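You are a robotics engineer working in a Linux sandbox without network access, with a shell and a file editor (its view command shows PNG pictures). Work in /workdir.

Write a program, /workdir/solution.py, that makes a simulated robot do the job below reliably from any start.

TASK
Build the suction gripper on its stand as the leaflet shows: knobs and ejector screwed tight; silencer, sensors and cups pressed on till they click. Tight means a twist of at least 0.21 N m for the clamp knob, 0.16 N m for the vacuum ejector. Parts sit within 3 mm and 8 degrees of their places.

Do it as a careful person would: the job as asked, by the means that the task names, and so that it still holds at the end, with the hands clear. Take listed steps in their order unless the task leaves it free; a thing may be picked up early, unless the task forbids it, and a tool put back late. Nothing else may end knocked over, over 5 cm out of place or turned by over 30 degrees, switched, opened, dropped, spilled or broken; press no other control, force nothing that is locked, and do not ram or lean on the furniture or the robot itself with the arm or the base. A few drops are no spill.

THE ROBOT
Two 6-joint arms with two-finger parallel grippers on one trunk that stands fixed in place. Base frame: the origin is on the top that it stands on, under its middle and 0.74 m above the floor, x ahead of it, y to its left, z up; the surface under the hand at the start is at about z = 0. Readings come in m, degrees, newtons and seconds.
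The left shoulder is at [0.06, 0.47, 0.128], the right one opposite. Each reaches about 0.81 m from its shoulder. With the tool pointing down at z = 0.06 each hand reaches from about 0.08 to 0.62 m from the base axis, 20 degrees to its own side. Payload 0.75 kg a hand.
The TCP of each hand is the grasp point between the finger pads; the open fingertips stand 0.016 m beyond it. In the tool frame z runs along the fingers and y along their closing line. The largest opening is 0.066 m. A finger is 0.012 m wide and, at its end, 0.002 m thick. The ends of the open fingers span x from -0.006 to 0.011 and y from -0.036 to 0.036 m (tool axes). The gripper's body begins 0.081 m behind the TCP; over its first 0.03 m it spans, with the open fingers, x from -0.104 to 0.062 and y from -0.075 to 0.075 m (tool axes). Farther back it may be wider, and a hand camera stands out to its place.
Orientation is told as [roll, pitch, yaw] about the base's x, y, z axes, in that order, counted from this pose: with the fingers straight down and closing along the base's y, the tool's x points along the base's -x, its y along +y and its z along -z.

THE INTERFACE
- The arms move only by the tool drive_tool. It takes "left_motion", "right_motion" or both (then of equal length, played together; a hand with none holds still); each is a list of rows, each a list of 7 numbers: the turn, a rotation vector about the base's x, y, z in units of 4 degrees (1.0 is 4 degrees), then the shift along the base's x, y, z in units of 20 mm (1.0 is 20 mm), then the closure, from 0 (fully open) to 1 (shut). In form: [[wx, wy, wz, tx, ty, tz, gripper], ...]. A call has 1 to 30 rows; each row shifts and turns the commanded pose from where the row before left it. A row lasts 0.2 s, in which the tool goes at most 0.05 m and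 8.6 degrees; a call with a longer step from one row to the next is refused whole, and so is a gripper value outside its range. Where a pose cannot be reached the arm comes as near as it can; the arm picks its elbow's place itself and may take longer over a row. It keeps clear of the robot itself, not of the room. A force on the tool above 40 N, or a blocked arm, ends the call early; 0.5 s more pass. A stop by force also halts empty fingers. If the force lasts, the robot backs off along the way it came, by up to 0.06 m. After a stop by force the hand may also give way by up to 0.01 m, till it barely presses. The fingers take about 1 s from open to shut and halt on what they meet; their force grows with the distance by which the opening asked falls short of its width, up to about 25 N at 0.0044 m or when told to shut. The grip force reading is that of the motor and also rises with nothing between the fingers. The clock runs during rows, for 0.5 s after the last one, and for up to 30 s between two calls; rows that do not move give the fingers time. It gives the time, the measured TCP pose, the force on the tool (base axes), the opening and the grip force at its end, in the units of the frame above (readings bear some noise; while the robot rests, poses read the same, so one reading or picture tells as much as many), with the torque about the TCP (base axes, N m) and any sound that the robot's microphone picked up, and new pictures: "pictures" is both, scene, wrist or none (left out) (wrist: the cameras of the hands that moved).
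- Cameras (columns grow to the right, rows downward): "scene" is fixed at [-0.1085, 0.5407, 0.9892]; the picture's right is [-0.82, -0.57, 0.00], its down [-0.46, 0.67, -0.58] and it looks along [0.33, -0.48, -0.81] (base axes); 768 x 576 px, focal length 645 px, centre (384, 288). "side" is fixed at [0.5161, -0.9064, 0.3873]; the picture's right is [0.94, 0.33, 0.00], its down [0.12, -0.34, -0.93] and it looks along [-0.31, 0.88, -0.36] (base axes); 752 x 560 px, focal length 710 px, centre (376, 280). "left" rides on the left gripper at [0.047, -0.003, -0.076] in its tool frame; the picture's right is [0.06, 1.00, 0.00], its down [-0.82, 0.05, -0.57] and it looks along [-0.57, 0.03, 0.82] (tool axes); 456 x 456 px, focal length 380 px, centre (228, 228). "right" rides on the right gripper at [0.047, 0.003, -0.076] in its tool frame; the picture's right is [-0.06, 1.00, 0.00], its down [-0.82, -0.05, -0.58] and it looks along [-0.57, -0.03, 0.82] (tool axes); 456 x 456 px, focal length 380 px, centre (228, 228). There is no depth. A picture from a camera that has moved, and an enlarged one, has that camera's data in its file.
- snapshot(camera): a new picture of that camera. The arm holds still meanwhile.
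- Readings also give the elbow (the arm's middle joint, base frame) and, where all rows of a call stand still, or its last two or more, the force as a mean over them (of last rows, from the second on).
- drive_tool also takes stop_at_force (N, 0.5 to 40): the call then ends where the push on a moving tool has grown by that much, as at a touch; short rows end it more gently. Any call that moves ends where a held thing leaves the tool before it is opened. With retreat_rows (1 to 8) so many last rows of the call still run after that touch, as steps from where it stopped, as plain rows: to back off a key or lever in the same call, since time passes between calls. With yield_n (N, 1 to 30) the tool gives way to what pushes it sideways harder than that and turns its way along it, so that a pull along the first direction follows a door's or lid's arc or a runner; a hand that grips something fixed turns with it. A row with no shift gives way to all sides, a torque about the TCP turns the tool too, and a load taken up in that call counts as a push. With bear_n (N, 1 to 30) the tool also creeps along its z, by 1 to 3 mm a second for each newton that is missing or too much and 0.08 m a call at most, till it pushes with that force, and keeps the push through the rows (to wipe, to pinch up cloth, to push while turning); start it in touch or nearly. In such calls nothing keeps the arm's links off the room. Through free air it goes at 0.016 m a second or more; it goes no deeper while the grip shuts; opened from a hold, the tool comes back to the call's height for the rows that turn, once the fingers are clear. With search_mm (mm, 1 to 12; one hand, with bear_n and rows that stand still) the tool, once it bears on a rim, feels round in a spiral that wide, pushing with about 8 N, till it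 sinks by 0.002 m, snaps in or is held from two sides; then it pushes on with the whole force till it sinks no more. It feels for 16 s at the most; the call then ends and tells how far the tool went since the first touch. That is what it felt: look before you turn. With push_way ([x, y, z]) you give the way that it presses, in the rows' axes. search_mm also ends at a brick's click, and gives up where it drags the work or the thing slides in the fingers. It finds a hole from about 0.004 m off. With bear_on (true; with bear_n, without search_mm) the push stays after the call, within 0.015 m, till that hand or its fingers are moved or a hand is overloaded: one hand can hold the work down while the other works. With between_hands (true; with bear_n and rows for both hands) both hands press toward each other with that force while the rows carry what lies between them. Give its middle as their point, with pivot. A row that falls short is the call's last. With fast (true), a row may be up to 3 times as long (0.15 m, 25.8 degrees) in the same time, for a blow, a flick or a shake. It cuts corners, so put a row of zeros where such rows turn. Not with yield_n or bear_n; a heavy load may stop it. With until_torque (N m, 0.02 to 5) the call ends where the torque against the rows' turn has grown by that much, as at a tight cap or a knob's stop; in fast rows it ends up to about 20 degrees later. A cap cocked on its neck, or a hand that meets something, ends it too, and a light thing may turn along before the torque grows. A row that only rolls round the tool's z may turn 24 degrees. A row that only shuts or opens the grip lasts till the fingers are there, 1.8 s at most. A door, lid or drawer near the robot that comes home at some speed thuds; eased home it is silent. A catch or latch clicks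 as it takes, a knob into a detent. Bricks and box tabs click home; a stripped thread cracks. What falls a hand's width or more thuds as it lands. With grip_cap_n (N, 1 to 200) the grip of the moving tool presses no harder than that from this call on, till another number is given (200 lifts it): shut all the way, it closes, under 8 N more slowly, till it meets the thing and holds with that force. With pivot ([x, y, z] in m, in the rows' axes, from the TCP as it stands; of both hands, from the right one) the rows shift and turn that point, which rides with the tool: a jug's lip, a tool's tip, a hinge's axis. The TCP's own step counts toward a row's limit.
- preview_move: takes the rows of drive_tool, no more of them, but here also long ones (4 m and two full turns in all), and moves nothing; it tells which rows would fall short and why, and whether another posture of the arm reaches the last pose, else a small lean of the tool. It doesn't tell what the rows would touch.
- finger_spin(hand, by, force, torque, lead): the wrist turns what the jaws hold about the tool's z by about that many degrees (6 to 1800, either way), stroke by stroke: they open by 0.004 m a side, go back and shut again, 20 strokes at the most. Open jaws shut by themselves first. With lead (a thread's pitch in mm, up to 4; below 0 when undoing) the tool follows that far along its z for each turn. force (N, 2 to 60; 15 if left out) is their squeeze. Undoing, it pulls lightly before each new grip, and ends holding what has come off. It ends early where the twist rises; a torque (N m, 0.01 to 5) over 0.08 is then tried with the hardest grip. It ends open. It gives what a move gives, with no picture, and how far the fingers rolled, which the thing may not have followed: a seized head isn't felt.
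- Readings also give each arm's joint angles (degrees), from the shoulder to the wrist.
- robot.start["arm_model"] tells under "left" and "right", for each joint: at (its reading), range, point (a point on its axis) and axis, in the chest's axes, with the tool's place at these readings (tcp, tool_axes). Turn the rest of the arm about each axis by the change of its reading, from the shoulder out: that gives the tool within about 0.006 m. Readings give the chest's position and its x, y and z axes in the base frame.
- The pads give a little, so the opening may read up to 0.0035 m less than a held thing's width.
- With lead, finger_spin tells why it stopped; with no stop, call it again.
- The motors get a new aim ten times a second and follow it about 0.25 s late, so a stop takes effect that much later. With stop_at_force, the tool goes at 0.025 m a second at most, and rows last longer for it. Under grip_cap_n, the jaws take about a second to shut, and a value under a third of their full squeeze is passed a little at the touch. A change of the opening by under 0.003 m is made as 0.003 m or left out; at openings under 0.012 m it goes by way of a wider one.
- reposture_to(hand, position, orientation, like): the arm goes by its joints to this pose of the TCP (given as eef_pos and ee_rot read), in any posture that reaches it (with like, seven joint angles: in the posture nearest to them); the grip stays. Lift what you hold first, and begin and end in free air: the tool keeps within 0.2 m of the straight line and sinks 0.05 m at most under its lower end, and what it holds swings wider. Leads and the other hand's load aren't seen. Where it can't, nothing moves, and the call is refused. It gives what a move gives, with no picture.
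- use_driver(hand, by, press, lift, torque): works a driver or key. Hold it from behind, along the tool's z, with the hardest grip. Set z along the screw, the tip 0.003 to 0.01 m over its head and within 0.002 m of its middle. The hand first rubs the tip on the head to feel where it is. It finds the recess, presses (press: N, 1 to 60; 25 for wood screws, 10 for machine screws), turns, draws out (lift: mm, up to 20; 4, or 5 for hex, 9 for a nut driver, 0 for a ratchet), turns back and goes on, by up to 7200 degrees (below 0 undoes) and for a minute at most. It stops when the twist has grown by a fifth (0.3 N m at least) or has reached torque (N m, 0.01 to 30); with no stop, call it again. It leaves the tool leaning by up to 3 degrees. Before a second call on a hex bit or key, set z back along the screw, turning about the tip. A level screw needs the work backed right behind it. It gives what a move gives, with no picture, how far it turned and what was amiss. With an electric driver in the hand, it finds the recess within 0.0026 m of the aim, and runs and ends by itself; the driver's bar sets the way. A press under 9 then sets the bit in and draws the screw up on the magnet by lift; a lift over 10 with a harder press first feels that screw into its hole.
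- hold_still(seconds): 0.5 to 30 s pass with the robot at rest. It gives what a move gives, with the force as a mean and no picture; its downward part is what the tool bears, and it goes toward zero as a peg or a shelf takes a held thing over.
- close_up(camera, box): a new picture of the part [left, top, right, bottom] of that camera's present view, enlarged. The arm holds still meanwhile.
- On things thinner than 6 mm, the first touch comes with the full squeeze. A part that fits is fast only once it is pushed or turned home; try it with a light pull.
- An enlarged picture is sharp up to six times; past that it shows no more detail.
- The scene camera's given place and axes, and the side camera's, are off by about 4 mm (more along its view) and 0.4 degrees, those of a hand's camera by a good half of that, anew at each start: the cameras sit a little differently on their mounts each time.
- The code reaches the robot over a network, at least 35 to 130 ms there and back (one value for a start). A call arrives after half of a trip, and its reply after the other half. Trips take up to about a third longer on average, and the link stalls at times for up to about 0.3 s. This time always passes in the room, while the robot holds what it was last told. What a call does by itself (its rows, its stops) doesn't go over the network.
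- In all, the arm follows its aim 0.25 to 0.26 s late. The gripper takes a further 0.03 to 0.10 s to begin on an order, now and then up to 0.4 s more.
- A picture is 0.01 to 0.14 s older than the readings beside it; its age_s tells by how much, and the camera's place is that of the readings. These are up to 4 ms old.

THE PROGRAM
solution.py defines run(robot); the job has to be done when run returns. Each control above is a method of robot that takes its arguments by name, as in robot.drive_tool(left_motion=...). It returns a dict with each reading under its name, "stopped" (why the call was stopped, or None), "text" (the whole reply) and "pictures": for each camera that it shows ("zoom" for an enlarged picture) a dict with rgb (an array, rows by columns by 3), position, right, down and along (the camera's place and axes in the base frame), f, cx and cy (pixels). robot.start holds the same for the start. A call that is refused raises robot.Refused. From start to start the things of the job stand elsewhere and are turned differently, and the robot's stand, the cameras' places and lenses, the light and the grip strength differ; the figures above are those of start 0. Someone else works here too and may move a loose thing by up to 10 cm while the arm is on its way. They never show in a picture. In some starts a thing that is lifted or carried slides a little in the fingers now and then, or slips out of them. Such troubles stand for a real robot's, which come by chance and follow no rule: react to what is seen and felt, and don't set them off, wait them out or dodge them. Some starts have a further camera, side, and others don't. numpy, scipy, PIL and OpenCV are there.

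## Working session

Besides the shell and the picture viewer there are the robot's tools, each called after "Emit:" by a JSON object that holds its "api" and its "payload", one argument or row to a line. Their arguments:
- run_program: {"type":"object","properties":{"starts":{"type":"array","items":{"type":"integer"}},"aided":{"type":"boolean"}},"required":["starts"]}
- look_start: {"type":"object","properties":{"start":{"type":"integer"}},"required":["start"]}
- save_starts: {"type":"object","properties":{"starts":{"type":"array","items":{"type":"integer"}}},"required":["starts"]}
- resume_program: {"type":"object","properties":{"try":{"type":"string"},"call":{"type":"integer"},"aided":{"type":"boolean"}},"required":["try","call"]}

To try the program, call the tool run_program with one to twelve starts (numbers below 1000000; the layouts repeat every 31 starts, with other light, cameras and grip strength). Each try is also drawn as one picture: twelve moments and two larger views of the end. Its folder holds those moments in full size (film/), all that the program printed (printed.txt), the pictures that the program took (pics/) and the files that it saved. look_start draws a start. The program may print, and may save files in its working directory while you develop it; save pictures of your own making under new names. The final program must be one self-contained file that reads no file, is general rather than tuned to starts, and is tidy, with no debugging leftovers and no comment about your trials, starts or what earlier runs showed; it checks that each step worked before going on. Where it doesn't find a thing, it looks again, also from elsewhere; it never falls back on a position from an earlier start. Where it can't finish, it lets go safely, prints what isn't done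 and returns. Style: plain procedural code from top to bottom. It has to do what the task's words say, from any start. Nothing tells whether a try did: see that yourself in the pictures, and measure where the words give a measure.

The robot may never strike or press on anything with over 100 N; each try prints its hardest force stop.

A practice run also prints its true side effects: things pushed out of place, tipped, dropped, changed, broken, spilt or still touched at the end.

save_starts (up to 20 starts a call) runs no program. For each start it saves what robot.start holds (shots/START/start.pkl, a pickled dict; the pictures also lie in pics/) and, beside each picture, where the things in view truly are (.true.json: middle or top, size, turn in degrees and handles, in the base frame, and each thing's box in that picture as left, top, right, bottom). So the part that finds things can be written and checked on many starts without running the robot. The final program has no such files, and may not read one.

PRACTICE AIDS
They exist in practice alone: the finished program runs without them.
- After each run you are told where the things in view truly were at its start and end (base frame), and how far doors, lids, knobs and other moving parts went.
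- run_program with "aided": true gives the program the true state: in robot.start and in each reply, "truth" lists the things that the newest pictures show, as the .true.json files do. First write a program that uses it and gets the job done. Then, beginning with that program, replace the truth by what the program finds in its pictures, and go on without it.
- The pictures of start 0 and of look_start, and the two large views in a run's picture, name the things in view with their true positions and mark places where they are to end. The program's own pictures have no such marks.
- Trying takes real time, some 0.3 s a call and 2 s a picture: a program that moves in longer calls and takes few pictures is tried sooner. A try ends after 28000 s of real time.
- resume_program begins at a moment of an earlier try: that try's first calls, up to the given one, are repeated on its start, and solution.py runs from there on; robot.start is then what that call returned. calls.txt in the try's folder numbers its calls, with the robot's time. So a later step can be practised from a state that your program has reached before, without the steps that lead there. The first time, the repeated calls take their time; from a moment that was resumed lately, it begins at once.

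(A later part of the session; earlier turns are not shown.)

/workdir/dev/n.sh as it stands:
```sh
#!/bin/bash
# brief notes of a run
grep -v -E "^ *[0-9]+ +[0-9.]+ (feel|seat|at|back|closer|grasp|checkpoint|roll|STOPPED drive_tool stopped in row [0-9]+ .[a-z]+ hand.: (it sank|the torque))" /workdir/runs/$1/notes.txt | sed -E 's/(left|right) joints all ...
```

```bash
cd /workdir; bash dev/n.sh 016_start0 230 | sed -n '18,400p' | grep -v -E "gripped|examine|down" | awk '/STEP 5/{f=1} f' | head -150
```

```text
 280  497.6 === STEP 5 ejector cpu 15.909
 280  497.6 plan ejector right 45 0.005 7.52 [0.13, -0.24, 0.0]
 297  533.6 plan ejector right 0 0.011 1.12 False
 313  553.8 pushed 6 [-0.36, -0.17, 5.71] [-0.5, -0.8, 5.2] right joints allow a turn about the tool's z of: [170.0, -180.0]
 314  553.8 seen [-0.33, -0.01, 5.66] 0.449
 357  624.6 tighten 35.363 False 26.7 -0.209
 358  625.9 TROUBLE the ejector slipped out of the hand
 358  625.9 === STEP 6 silencer cpu 19.208
 358  625.9 plan silencer right 60 0.005 3.95 False
 379  655.3 pushed 6 [-1.67, -1.0, -3.02] [0.2, -2.4, 8.5] right joints allow a turn about the tool's z of: [100.0, -240.0]
 380  655.3 seen [-1.68, -1.04, -3.03] 0.676
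 381  657.5 pushed 10 [-1.82, -1.05, -3.06] [0.4, -2.1, 11.9] right joints allow a turn about the tool's z of: [100.0, -240.0]
 382  657.5 seen [-1.81, -1.05, -3.08] 1.223
 383  659.8 pushed 15 [-1.89, -0.92, -3.19] [1.0, -1.7, 16.4] right joints allow a turn about the tool's z of: [100.0, -240.0]
 384  659.8 seen [-1.9, -0.94, -3.17] 1.952
 385  662.1 pushed 21 [-2.09, -0.2, -3.87] [0.9, -5.5, 23.2] right joints allow a turn about the tool's z of: [110.0, -240.0]
 386  662.1 seen [-2.37, -0.54, -3.61] 4.704
 387  664.4 pushed 30 [-2.35, -0.29, -6.34] [-2.7, -11.1, 28.7] right joints allow a turn about the tool's z of: [110.0, -240.0]
 388  664.4 seen [-2.32, -0.24, -3.91] 6.649
 391  667.5 inspect silencer 0.092 [-0.2, -0.17, 3.47] [-1.13, 0.24, 0.35] (np.float64(1.0), np.float64(0.11764705882352941))
 391  667.5 === STEP 7 sensor cpu 21.219
 391  667.5 plan sensor right 45 0.005 2.86 False
 392  675.0 plan sensor right 45 0.005 2.86 False
 394  686.4 plan sensor left 45 0.005 3.98 False
 412  720.1 pushed 6 [1.15, 0.72, 0.33] [-1.9, 1.3, 8.4] left joints allow a turn about the tool's z of: [120.0, -230.0]
 413  720.1 seen [0.77, -0.25, 0.26] 0.45
 414  722.4 pushed 10 [1.12, -0.41, 0.19] [-3.5, 0.8, 10.6] left joints allow a turn about the tool's z of: [120.0, -230.0]
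 415  722.4 seen [15.59, 7.94, 2.8] 18.814
 416  724.7 pushed 15 [15.81, 7.71, 2.66] [-3.6, 2.4, 17.4] left joints allow a turn about the tool's z of: [120.0, -230.0]
 417  724.7 seen [19.94, 10.05, 4.82] 25.776
 418  726.9 SOUND drive_tool heard snap
 418  726.9 pushed 21 [19.91, 10.38, 3.97] [-5.3, 5.6, 21.2]  heard: snap
 419  726.9 seen [20.03, 10.74, 3.32] 25.914
 420  729.2 pushed 30 [19.31, 10.46, -17.56] [-6.6, 6.8, 26.5] left joints allow a turn about the tool's z of: [120.0, -220.0]
 421  729.2 seen [19.31, 10.46, -17.56] 26.116
 424  732.3 inspect sensor 0.887 [0.33, -1.01, -1.27] [0.06, -0.11, 0.0] (np.float64(0.21428571428571427), np.float64(1.0))
 424  732.3 === STEP 8 sensor cpu 26.513
 426  736.6 plan sensor right -52 0.005 3.52 False
 447  772.6 pushed 6 [0.67, 2.52, 9.01] [-0.1, -1.3, 7.9] right joints allow a turn about the tool's z of: [280.0, -60.0]
 448  772.6 seen [0.67, 0.9, 9.31] 1.81
 449  775.9 pushed 6 [0.6, 1.65, 0.27] [-0.7, -2.6, 2.1]  went: [-0.0003, 0.0005, -0.009] | it sank and bears again, or is held from two sides; the commanded pose is now the measured one
 450  775.9 seen [0.6, 1.65, 0.27] 1.66
 451  778.1 pushed 10 [1.06, 3.76, 0.06] [-3.5, -10.0, 12.5] right joints allow a turn about the tool's z of: [290.0, -60.0]
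 452  778.1 seen [1.06, 3.76, 0.06] 0.778
 453  780.4 pushed 15 [1.26, 6.64, -2.54] [-4.3, -8.3, 13.8] right joints allow a turn about the tool's z of: [290.0, -50.0]
 454  780.4 seen [1.26, 6.64, -2.54] 1.046
 455  782.7 pushed 21 [2.12, 10.46, -7.32] [-7.9, -13.9, 21.7] right joints allow a turn about the tool's z of: [300.0, -50.0]
 456  782.7 seen [2.12, 10.46, -7.32] 2.226
 457  784.1 STOPPED drive_tool stopped in row 4 (right hand): the force on the tool passed its limit at 40 N (the readings are from after the stop); the commanded pose is now the measured one
 457  784.1 pushed 30 [2.79, 11.31, -7.57] [-2.2, -3.9, 3.4]  stops so far: 1, the hardest at 40 N | stopped in row 4 (right hand): the force on the tool passed its limit at 40 N (the readings are from after the stop); the command
 458  784.1 seen [2.79, 11.31, -7.57] 3.333
 461  787.0 inspect sensor 0.931 [0.01, -0.48, 0.83] [-0.08, -0.16, -0.0] (np.float64(1.0), np.float64(0.5714285714285714))
 461  787.0 === STEP 9 spring cpu 29.404
 461  787.0 plan spring left 0 0.009 1.16 False
 482  819.7 pushed 6 [0.86, -0.16, 34.83] [0.3, 0.9, 5.0]  stops so far: 1, the hardest at 40 N
 483  819.7 seen [0.12, -1.11, 35.44] 3.54
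 484  824.4 pushed 6 [-0.21, 0.28, 20.78] [-1.8, 0.9, 0.1]  went: [-0.0005, 0.0013, -0.0147] | stops so far: 1, the hardest at 40 N | it sank and bears again, or is held from two sides; the commanded pose is now the measured one
 485  824.4 seen [-0.78, 3.12, 22.29] 5.398
 486  834.9 pushed 6 [-0.93, 3.38, 4.07] [1.4, -0.3, 4.0]  went: [0.0, -0.0001, -0.0183] | stops so far: 1, the hardest at 40 N | it sank and bears again, or is held from two sides; the commanded pose is now the measured one
 487  834.9 seen [-0.31, 2.54, 2.76] 1.069
 495  845.7 pushed 6 [0.18, 0.43, 23.55] [-0.9, 1.3, 2.7]  stops so far: 1, the hardest at 40 N
 496  845.7 seen [-0.39, 2.78, 24.26] 4.166
 497  853.3 pushed 6 [-0.71, 3.32, 3.47] [-2.3, 3.1, -1.3]  went: [-0.0001, 0.0, -0.0149] | stops so far: 1, the hardest at 40 N | it sank and bears again, or is held from two sides; the commanded pose is now the measured one
 498  853.3 seen [-0.15, 2.63, 1.84] 1.517
 501  856.4 inspect spring 0.451 [0.91, -0.24, -4.06] [-0.16, 0.22, 0.0] (np.float64(0.6875), np.float64(0.9545454545454546))
 501  856.4 === STEP 10 spring cpu 32.153
 501  856.4 plan spring right -20 0.009 1.71 False
 522  886.3 pushed 6 [-0.37, -1.04, 19.67] [1.1, 2.1, 8.5]  stops so far: 1, the hardest at 40 N
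 523  886.3 seen [-1.26, -2.66, 20.77] 2.046
 524  898.5 pushed 6 [-1.57, -3.17, 14.52] [-0.2, -4.0, -3.0]  went: [-0.0003, -0.0012, -0.0061] | stops so far: 1, the hardest at 40 N | it sank and bears again, or is held from two sides; the commanded pose is now the measured o
 525  898.5 seen [-1.08, -3.11, 14.29] 2.051
 526  904.2 pushed 6 [-1.35, -3.25, 3.03] [-0.2, -0.9, 1.9]  went: [0.0001, 0.0002, -0.0107] | stops so far: 1, the hardest at 40 N | it sank and bears again, or is held from two sides; the commanded pose is now the measured one
 527  904.2 seen [-1.05, -2.16, 2.02] 3.784
 536  916.1 pushed 6 [0.58, 3.38, 34.29] [0.5, 0.3, 4.4]  stops so far: 1, the hardest at 40 N
 537  916.1 seen [-0.26, 0.72, 35.11] 9.298
 538  920.1 pushed 6 [-0.91, -1.69, 25.77] [-0.5, -2.8, 2.2]  went: [-0.0006, -0.002, -0.009] | stops so far: 1, the hardest at 40 N | it sank and bears again, or is held from two sides; the commanded pose is now the measured one
 539  920.1 seen [-0.89, -2.1, 25.43] 11.716
 540  929.1 pushed 6 [-3.62, -5.53, 18.73] [-1.7, -5.0, -1.4]  went: [-0.0028, -0.004, -0.0067] | stops so far: 1, the hardest at 40 N | it sank and bears again, or is held from two sides; the commanded pose is now the measured on
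 541  929.1 seen [-2.62, -5.14, 18.98] 6.836
 553  943.2 pushed 6 [-0.13, 1.25, 36.43] [2.1, 5.7, 6.8]  stops so far: 1, the hardest at 40 N
 554  943.2 seen [-0.03, 1.37, 36.25] 0.407
 555  951.8 pushed 6 [-1.43, -1.28, 23.94] [-0.8, -4.7, 0.4]  went: [-0.0014, -0.0027, -0.0127] | stops so far: 1, the hardest at 40 N | it sank and bears again, or is held from two sides; the commanded pose is now the measured on
 556  951.8 seen [-1.51, -3.13, 25.79] 10.549
 557  966.8 pushed 6 [-3.03, -7.08, 7.81] [-0.8, 2.0, -2.5]  went: [-0.0022, -0.0047, -0.0178] | stops so far: 1, the hardest at 40 N | it sank and bears again, or is held from two sides; the commanded pose is now the measured one
 558  966.8 seen [-2.79, -5.39, 7.12] 0.451
 559  969.1 TROUBLE the spring does not go on its seat
 566  980.2 plan spring left 0 0.009 1.26 False
 586 1014.2 pushed 6 [-1.42, -1.27, 2.89] [-0.3, 2.5, 8.5]  stops so far: 1, the hardest at 40 N
 587 1014.2 seen [-1.27, -1.59, 2.09] 0.758
 588 1031.1 pushed 6 [-1.72, 0.15, 1.24] [-1.9, 2.4, 10.7]  went: [-0.0003, 0.0018, -0.0008] | stops so far: 1, the hardest at 40 N
 589 1031.1 seen [-1.74, 0.24, 2.43] 1.394
 590 1046.6 pushed 6 [-0.31, -2.34, 1.09] [-0.9, 1.4, 2.0]  went: [0.0012, -0.0031, -0.0016] | stops so far: 1, the hardest at 40 N | it sank and bears again, or is held from two sides; the commanded pose is now the measured one
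 591 1046.6 seen [-0.29, -1.76, 1.81] 0.528
 594 1049.7 inspect spring 0.247 [0.89, -0.54, 7.57] [0.09, -0.51, 0.0] (np.float64(1.0), np.float64(0.8888888888888888))
 594 1049.7 === STEP 11 spring cpu 39.202
 594 1049.7 plan spring right 0 0.009 1.12 False
 610 1074.7 pushed 6 [-1.09, -0.89, 5.67] [-1.6, -0.4, 4.3]  stops so far: 1, the hardest at 40 N
 611 1074.7 seen [0.16, -0.03, 5.32] 1.893
 612 1092.4 pushed 6 [0.88, -0.08, 1.07] [-4.3, 1.4, 12.7]  went: [0.0005, 0.0, -0.0018] | stops so far: 1, the hardest at 40 N
 613 1092.4 seen [0.87, -0.18, 2.19] 0.958
 614 1109.3 pushed 6 [2.03, 1.37, 1.08] [-3.2, 2.2, 9.7]  went: [0.0012, 0.0015, -0.0012] | stops so far: 1, the hardest at 40 N
 615 1109.3 seen [1.85, 1.12, 1.99] 0.955
 618 1112.2 inspect spring 0.178 [0.16, 0.27, -0.71] [0.33, -0.05, 0.0] (np.float64(0.875), np.float64(0.6785714285714286))
 618 1112.2 === STEP 12 spring cpu 41.908
 618 1112.2 plan spring right 52 0.005 3.15 False
 620 1120.2 plan spring right -90 0.005 10.07 [0.141, 0.094, 0.008]
 635 1147.7 plan spring right 90 0.005 10.09 [0.141, 0.094, 0.008]
 637 1159.1 plan spring right -90 0.005 10.21 [0.141, 0.094, 0.008]
 639 1165.4 plan spring right 60 0.005 3.86 False
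 642 1172.2 plan spring right -90 0.005 10.17 [0.141, 0.094, 0.008]
 660 1203.3 plan spring right -90 0.005 10.28 [0.141, 0.094, 0.008]
 678 1233.7 plan spring left 45 0.005 2.98 False
 696 1272.3 pushed 6 [2.57, -1.34, 3.31] [-1.8, 3.5, 9.0]  stops so far: 1, the hardest at 40 N
 697 1272.3 seen [2.6, -1.57, 2.25] 0.145
 698 1289.2 pushed 6 [1.03, 0.67, 1.48] [-4.9, -6.6, 8.8]  went: [-0.0001, 0.0034, -0.0008] | stops so far: 1, the hardest at 40 N
 699 1289.2 seen [0.99, 0.89, 1.79] 0.768
 702 1292.3 inspect spring 0.218 [0.46, 0.32, 3.39] [0.84, 0.46, 0.01] (np.float64(0.875), np.float64(0.9285714285714286))
 702 1292.3 === STEP 13 cup cpu 76.772
 702 1292.3 plan cup right -30 0.009 2.14 False
 723 1326.3 pushed 6 [0.94, 2.76, 7.57] [2.4, 5.5, 7.9]  stops so far: 1, the hardest at 40 N
 724 1326.3 seen [0.94, 2.76, 7.57] 1.076
 725 1332.8 pushed 6 [-1.09, 2.53, 0.02] [1.7, 4.9, 1.6]  went: [-0.0022, -0.001, -0.0075] | stops so far: 1, the hardest at 40 N | it sank and bears again, or is held from two sides; the commanded pose is now the measured one
 726 1332.8 seen [-0.39, 0.11, 1.65] 1.851
 727 1335.1 pushed 10 [0.73, 2.27, 0.21] [0.3, 0.0, 9.1]  stops so far: 1, the hardest at 40 N
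 728 1335.1 seen [-0.52, 0.8, 0.67] 2.255
 729 1337.4 pushed 15 [1.08, 3.23, -0.58] [-0.2, 0.4, 14.9]  stops so far: 1, the hardest at 40 N
 730 1337.4 seen [-1.38, 1.45, 0.97] 9.978
 731 1339.7 pushed 21 [0.01, 4.28, -0.9] [-1.5, -3.4, 20.6]  stops so far: 1, the hardest at 40 N
 732 1339.7 seen [-1.26, 1.38, 1.38] 15.24
 733 1342.0 pushed 30 [1.77, 7.13, -2.02] [-0.7, -0.9, 25.3]  stops so far: 1, the hardest at 40 N
 734 1342.0 seen [-1.3, 1.32, 3.4] 26.142
 737 1344.8 inspect cup 0.212 [-0.54, 1.51, 4.42] [2.0, -0.39, -0.91] (np.float64(0.7027027027027027), np.float64(0.9230769230769231))
 737 1344.8 === STEP 14 cup cpu 79.347
 737 1344.8 plan cup right -15 0.009 1.63 False
 756 1370.9 pushed 6 [1.75, 4.54, 6.33] [1.0, 5.6, 8.3]  stops so far: 1, the hardest at 40 N
 757 1370.9 seen [1.03, 1.79, 6.88] 7.178
 758 1374.9 pushed 6 [-0.16, -0.06, 1.28] [-0.8, -4.1, 4.4]  went: [-0.0012, -0.0019, -0.0058] | stops so far: 1, the hardest at 40 N | it sank and bears again, or is held from two sides; the commanded pose is now the measured one
 759 1374.9 seen [-0.57, -0.74, 1.77] 9.747
 760 1377.3 pushed 10 [0.07, 0.3, 1.89] [1.1, 2.6, 11.3]  stops so far: 1, the hardest at 40 N
 761 1377.3 seen [-0.63, -0.93, 1.86] 8.918
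 762 1379.6 pushed 15 [0.01, 0.62, 0.24] [0.2, -0.6, 14.8]  stops so far: 1, the hardest at 40 N
 763 1379.6 seen [-0.56, -1.15, 1.03] 13.036
 764 1381.9 pushed 21 [-0.17, 1.51, -0.93] [-1.7, -4.4, 20.4]  stops so far: 1, the hardest at 40 N
 765 1381.9 seen [-0.63, -1.17, 1.48] 17.243
 766 1384.2 pushed 30 [0.26, 6.84, -4.7] [0.3, 4.2, 23.7]  stops so far: 1, the hardest at 40 N
 767 1384.2 seen [0.18, 6.5, -4.82] 14.642
 770 1387.3 inspect cup 0.062 [-0.01, 0.23, 0.46] [-0.5, -1.5, -0.0] (np.float64(0.84), np.float64(0.0))
 770 1387.3 === STEP 15 cup cpu 82.051
 770 1387.3 plan cup right 15 0.009 1.56 False
 790 1412.4 pushed 6 [0.56, 1.32, 4.86] [1.2, 3.2, 2.8]  stops so far: 1, the hardest at 40 N
```

```bash
cd /workdir; wc -l src/*.py dev/hook.py dev/full.py; cat dev/hook.py dev/full.py dev/n.sh
```

```text
   127 src/a_kin.py
   108 src/b_shape.py
   161 src/c_fit.py
    51 src/d_models.py
   103 src/e_parts.py
   100 src/f_room.py
   228 src/g_move.py
   237 src/h_look.py
   269 src/i_find.py
    89 src/j_survey.py
   271 src/k_plan.py
   161 src/l_pick.py
   160 src/m_seat.py
    94 src/n_main.py
    31 dev/hook.py
    13 dev/full.py
  2203 total

# ---- development hooks (not part of the final program)
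import pickle as _pk, os as _os, traceback as _tb
_LOG=open('log.pkl','wb'); _TXT=open('notes.txt','w'); _N=[0]; _call=call
def note(*a):
    print('%4d %6.1f'%(_N[0],S['reply']['clock']),*[np.round(x,2).tolist() if isinstance(x,np.ndarray) else round(float(x),3) if isinstance(x,(float,np.floating)) else x for x in a],file=_TXT,flush=True)
def _state(): return dict({k:v for k,v in S.items() if k not in('robot','reply','views')},last={k:v for k,v in S['reply'].items() if k!='pictures'})
def call(name,**k):
    r=_call(name,**k); _N[0]+=1
    if 'truth' in r and r['truth']: S['truth']=r['truth']
    _pk.dump(('call',_N[0],name,k,{a:b for a,b in r.items() if a!='pictures'},{s:S['at'][s] for s in SIDES},{s:S['lead'][s].copy() for s in SIDES}),_LOG); _LOG.flush()
    if r.get('stopped'): note('STOPPED',name,r['stopped'])
    for key in r:
        if 'sound' in key or 'heard' in key: note('SOUND',name,key,r[key])
    return r
_hv=hand_view
def hand_view(side,picture,masked=True):
    v=_hv(side,picture,masked); v['n']=_N[0]
    _pk.dump(('view',_N[0],{k:v[k] for k in('T','f','c','side','q','tool','arms')},opening(side),np.array(picture['position']),[{a:b for a,b in p.items()} for p in S['parts']],{k:S[k] for k in('stand','tray','leaflet')}),_LOG); _LOG.flush()
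    return v
_follow=follow
def follow(side,path,rest=0,**o):
    r=_follow(side,path,rest,**o)
    _pk.dump(('follow',_N[0],side,np.array(path),S['q'][side]+S['offsets'][side],bool(S['held'][side])),_LOG)
    return r
def checkpoint(): _pk.dump((_state(),_N[0]),open('cp_%d.pkl'%_N[0],'wb')); note('checkpoint')
def restore(robot,path):
    st,n=_pk.load(open(path,'rb')); S.update(st); S['robot']=robot; S['reply']=robot.start if 'left_eef_pos' in robot.start else st['last']; _N[0]=n; S.setdefault('aim',dict(S['q']))
def told(r):
    import re
    return ' | '.join(l for l in r['text'].split('\n') if not re.match(r'(left_|right_|chest|clock|truth)',l))[:600]
def run(robot):
  try:
    begin(robot)
    first_look()
    for p in S['parts']: note(p['kind'],middle(p)*1000,tilt_of(p['T'])/DEG,p['merit'])
    for step in range(len(STEPS)):
        checkpoint(); note('=== STEP',step,STEPS[step][0],'cpu',time.process_time())
        try: build(step)
        except RuntimeError:
            note(_tb.format_exc()); checkpoint()
            if step<3 or any(S['held'].values()): raise
    for side in SIDES: park(side)
  except Exception: note(_tb.format_exc()); checkpoint()
#!/bin/bash
# brief notes of a run
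grep -v -E "^ *[0-9]+ +[0-9.]+ (feel|seat|at|back|closer|grasp|checkpoint|roll|STOPPED drive_tool stopped in row [0-9]+ .[a-z]+ hand.: (it sank|the torque))" /workdir/runs/$1/notes.txt | sed -E 's/(left|right) joints allow[^|]*\|//; s/the (left|right) tool went since the first touch/went/; s/stopped in row 2 \((left|right) hand\): //' | cut -c1-${2:-170}
```

```bash
cd /workdir; cat src/m_seat.py src/n_main.py
```

```text
# ---------------------------------------------------------------- building

PITCH = {"knob": 1.15 * MM, "ejector": 1.35 * MM}
# How high over its place a part may stop when a light push has put it on its seat.
CATCH = {"knob": 10 * MM, "ejector": 8.5 * MM, "silencer": 5 * MM, "sensor": 7 * MM, "cup": 5 * MM}


def carrier_of(step):
    """The shape and the pose of what a step's part goes on."""
    carrier = STEPS[step][1]
    if carrier is None:
        return STAND, S["stand"]
    return KINDS[S["built"][carrier]["kind"]]["model"], S["built"][carrier]["T"]


def sight_seat(view, side, step):
    """Measure the held part and its seat in the same pictures. Gives the seat's pose."""
    part, seat = S["held"][side], seat_pose(step)
    K = KINDS[part["kind"]]
    views = [view]
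    if not K["spins"]:
        views.append(zoom(view, np.vstack([apply(part["T"], K["skin"]), apply(seat, K["skin"] * [1, 1, 0.4])])))
    feel(views, side)
    model, T = carrier_of(step)
    things = [thing for thing in in_the_way(views, model, T) if thing[1] is not T]
    found, agree, count, _ = fit(views, model, T, belief(seat[:3, 3], (1.2, 1.2, 0.5), (0.3, 0.3, 0.7)), things)
    out = found @ inv(T) @ seat if agree > 0.45 and count > 25 else seat
    note('seat', agree, count, (out[:3, 3] - seat[:3, 3]) * 1000, rotvec(out @ inv(seat)) / DEG)
    return out


def aligned(kind, seat, T):
    """The pose on a seat that is nearest to a part's pose."""
    local = inv(seat) @ T
    spin = np.arctan2(local[1, 0] - local[0, 1], local[0, 0] + local[1, 1])
    return seat @ pose(R=rot_z(np.round(spin / np.pi) * np.pi if KINDS[kind]["spins"] else spin))


def over_seat(side, seat, height):
    """The tool's pose that holds its part so high over a seat."""
    part = S["held"][side]
    return shifted(aligned(part["kind"], seat, part["T"]), height * seat[:3, 2]) @ inv(part["in_hand"])


def off_seat(side, seat):
    return apply(inv(seat), S["held"][side]["T"][:3, 3])


def bring_over(side, step):
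    """Carry the held part to just over its seat and line it up. Gives the seat's pose."""
    part = S["held"][side]
    kind, entry = part["kind"], KINDS[part["kind"]]["entry"]
    put = best_put(room(), side, kind, part["in_hand"], turned(kind, seat_pose(step)), entry + 0.025)
    if not put:
        raise RuntimeError("the %s does not lie right in the hand" % kind)
    reply = travel(side, shifted(put[1] @ inv(part["in_hand"]), (entry + 0.025) * EZ), rest=1, pictures="wrist")
    seat = sight_seat(hand_view(side, reply["pictures"][side]), side, step)
    straight(side, over_seat(side, seat, entry + 0.012), 0.006)
    reply = straight(side, over_seat(side, seat, entry + 0.006), 0.003, rest=1, pictures="wrist")
    seat = sight_seat(hand_view(side, reply["pictures"][side]), side, step)
    for height in (0.0035, 0.002, 0.0015, 0.001, 0.001):
        straight(side, over_seat(side, seat, entry + height), 0.003)
        off = off_seat(side, seat)
        note('at', height * 1000, off * 1000, tilt_of(inv(seat) @ part["T"]) / DEG)
        if np.hypot(*off[:2]) < 0.5 * MM and off[2] < entry + 0.003:
            break
    return seat


def bear_down(side, step, seat, force, **options):
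    """Push the held part down on its seat. Gives the seat's pose as it is then seen."""
    reply = push(side, -seat[:3, 2], force, pictures="wrist", **options)
    note('pushed', force, off_seat(side, seat) * 1000, reply[side + "_force"], told(reply))
    seat = sight_seat(hand_view(side, reply["pictures"][side]), side, step)
    note('seen', off_seat(side, seat) * 1000, tilt_of(inv(seat) @ S["held"][side]["T"]) / DEG)
    part = S["held"][side]
    part["clicked"] = part.get("clicked") or heard(reply, "click")
    return seat


def heard(reply, sound):
    return any(sound in line for line in reply["text"].lower().split("\n") if "sound" in line or "hear" in line)


def screw(side, seat):
    """Turn the held part down its thread, stroke by stroke. True once it is tight."""
    kind, height = S["held"][side]["kind"], off_seat(side, seat)[2]
    width = KINDS[kind]["width"] + 0.014
    for _ in range(18):
        by, stopped = roll(side, 162 * DEG - S["q"][side][5], until_torque=0.12)
        height = max(height - PITCH[kind] * by / (2 * np.pi), 0)
        note('roll', by / DEG, height * 1000, off_seat(side, seat) * 1000, opening(side) * 1000, twist(side))
        grip(side, width)
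        roll(side, -60 * DEG * ((S["q"][side][5] + 162 * DEG) // (60 * DEG)))
        note('back', off_seat(side, seat) * 1000)
        settle(side, over_seat(side, seat, height), 0.8 * MM, tries=3)
        grip(side, 0)
        if stopped:
            by, stopped = roll(side, 36 * DEG, 1.5 * DEG, until_torque=0.3)
            note('tighten', by / DEG, stopped, opening(side) * 1000, twist(side))
            if stopped:
                return True
    return False


def twist(side):
    return np.array(S["reply"][side + "_wrist_torque"]) @ arm_pose(S["q"][side])[:3, 2]


def inspect(view, step):
    """Measure a built-in part. Gives how high it sits over its place; None if it is not on its seat."""
    part = S["built"][step]
    kind, K = part["kind"], KINDS[part["kind"]]
    seat = aligned(kind, seat_pose(step), part["T"])
    views = [view] if K["spins"] else [view, zoom(view, apply(seat, K["skin"]), 25)]
    others = in_the_way(views, K["model"], seat, [part])
    fits = []
    for spin in range(0, 60, 10) if kind == "knob" else (0,):
        mean = seat @ pose(R=rot_z(spin * DEG))
        fits += [fit(views, K["model"], shifted(mean, rise * EZ), belief(seat[:3, 3], (1, 1, 6), (2, 2, 4)), others, mean=mean)
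                 for rise in np.arange(0, K["entry"], 0.004)[:2 if kind == "knob" else 4]]
    T, agree = max(fits, key=lambda f: f[1])[:2]
    survey_maps(view)
    note('inspect', kind, agree, apply(inv(seat), T[:3, 3]) * 1000, rotvec(inv(seat) @ T) / DEG, showing(view, kind, T, others))
    part["T"] = T if not K["spins"] or seat[:3, 0] @ seat_pose(step)[:3, 0] > 0 else T @ pose(R=rot_z(np.pi))
    return apply(inv(seat), T[:3, 3])[2]


def slip_on(side, step):
    """Push the held part lightly onto its seat, feeling round if it catches on the rim. Gives the seat's pose."""
    part = S["held"][side]
    kind, entry = part["kind"], KINDS[part["kind"]]["entry"]
    for _ in range(3):
        seat = bring_over(side, step)
        for options in ({"rows": 5 + int(entry / 0.003)}, {"search_mm": 3}, {"search_mm": 3}):
            seat = bear_down(side, step, seat, 6, **options)
            off = off_seat(side, seat)
            if off[2] < CATCH.get(kind, 2 * MM) and np.hypot(*off[:2]) < 0.003:
                part["seated"], S["built"][step] = True, part
                return seat
            if "search_mm" in options and off[2] > entry - 0.002:
                break
        straight(side, over_seat(side, seat, entry + 0.015), 0.006)
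    raise RuntimeError("the %s does not go on its seat" % kind)


def put_on(side, step):
    part = S["held"][side]
    kind = part["kind"]
    seat = slip_on(side, step)
    checkpoint()
    if kind in SCREWED:
        screw(side, seat)
    if kind in PRESSED:
        for force in (10, 15, 21, 30):
            if not part["clicked"]:
                seat = bear_down(side, step, seat, force, rows=8)
    view = let_go(side, release_width(side))
    inspect(view, step)


# ---------------------------------------------------------------- the job

def hunt(kind):
    """Look round until a loose part of a kind is known: first where it was lost, then everywhere, ever closer."""
    for far in (0.3, 0.3, 0.24):
        search(SIDES, lambda: loose(kind), far)
        if loose(kind):
            return
        S["unseen"] = S["open_cells"].copy()
    raise RuntimeError("no %s is to be found" % kind)


def find_hole():
    for part in loose("silencer"):
        if "hole" not in part:
            look_for_hole(part)


def carry_out(plan):
    """Take a plan's part, and set it down if the plan says so. True if it is now in the hand."""
    note('plan', plan["part"]["kind"], plan['side'], round(plan['hold'][0] / DEG), plan['hold'][2], round(plan['cost'], 2), 'spot' in plan and plan['spot'][:3, 3].round(3).tolist())
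    if not pick_up(plan):
        return False
    if "spot" in plan:
        set_down(plan["side"], plan["spot"])
    return "spot" not in plan


def clear_site():
    """Move away the parts that lie where the gripper is to be built."""
    for _ in range(14):
        find_hole()
        plans = (plan_to_clear(part) for part in loose() if hemmed_in(part))
        plan = next((plan for plan in plans if plan), None)
        if not plan:
            return
        carry_out(plan)


def fetch(step):
    """Get a step's part into a hand that can build it in. Gives that hand."""
    kind = STEPS[step][0]
    for _ in range(12):
        find_hole()
        if not loose(kind):
            hunt(kind)
            continue
        plan = plan_for(step)
        if not plan:
            raise RuntimeError("no hand can take the %s" % kind)
        if carry_out(plan):
            return plan["side"]
    raise RuntimeError("the %s could not be picked up" % kind)


def put_aside(side):
    """Lay a held part on a free place of the table."""
    part = S["held"][side]
    kind, space = part["kind"], room(more=still_to_come())
    for spot in free_spots(part, [side])[:60:3]:
        for T in [T for tilt in KINDS[kind]["rests"] for T in lay_downs(kind, spot, tilt)]:
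            if distance(space, apply(T, KINDS[kind]["skin"])) > 0.01 and best_put(
                    room(), side, kind, part["in_hand"], alike(kind, T, part["in_hand"])):
                return set_down(side, T)
    raise RuntimeError("there is no place to set the %s down" % kind)


def recover():
    """After a mishap: lay down what a hand holds, or draw the empty hand back."""
    side = S["busy"]
    S["failed"].append(S["trying"])
    if S["held"][side] and S["held"][side]["seated"]:
        let_go(side, release_width(side))
    elif S["held"][side]:
        straight(side, shifted(S["at"][side], 0.035 * EZ), 0.01)
        put_aside(side)
    elif path_gap(room(), side, [inverse(side, S["at"][side])], OPEN) < 0.01:
        let_go(side, max(opening(side), 0.02))


def build(step):
    for _ in range(3):
        try:
            if step == 0:
                clear_site()
            if step not in S["built"]:
                put_on(fetch(step), step)
            return
        except RuntimeError as trouble:
            note('TROUBLE', trouble)
            recover()
    raise RuntimeError("the %s could not be built in" % STEPS[step][0])
```

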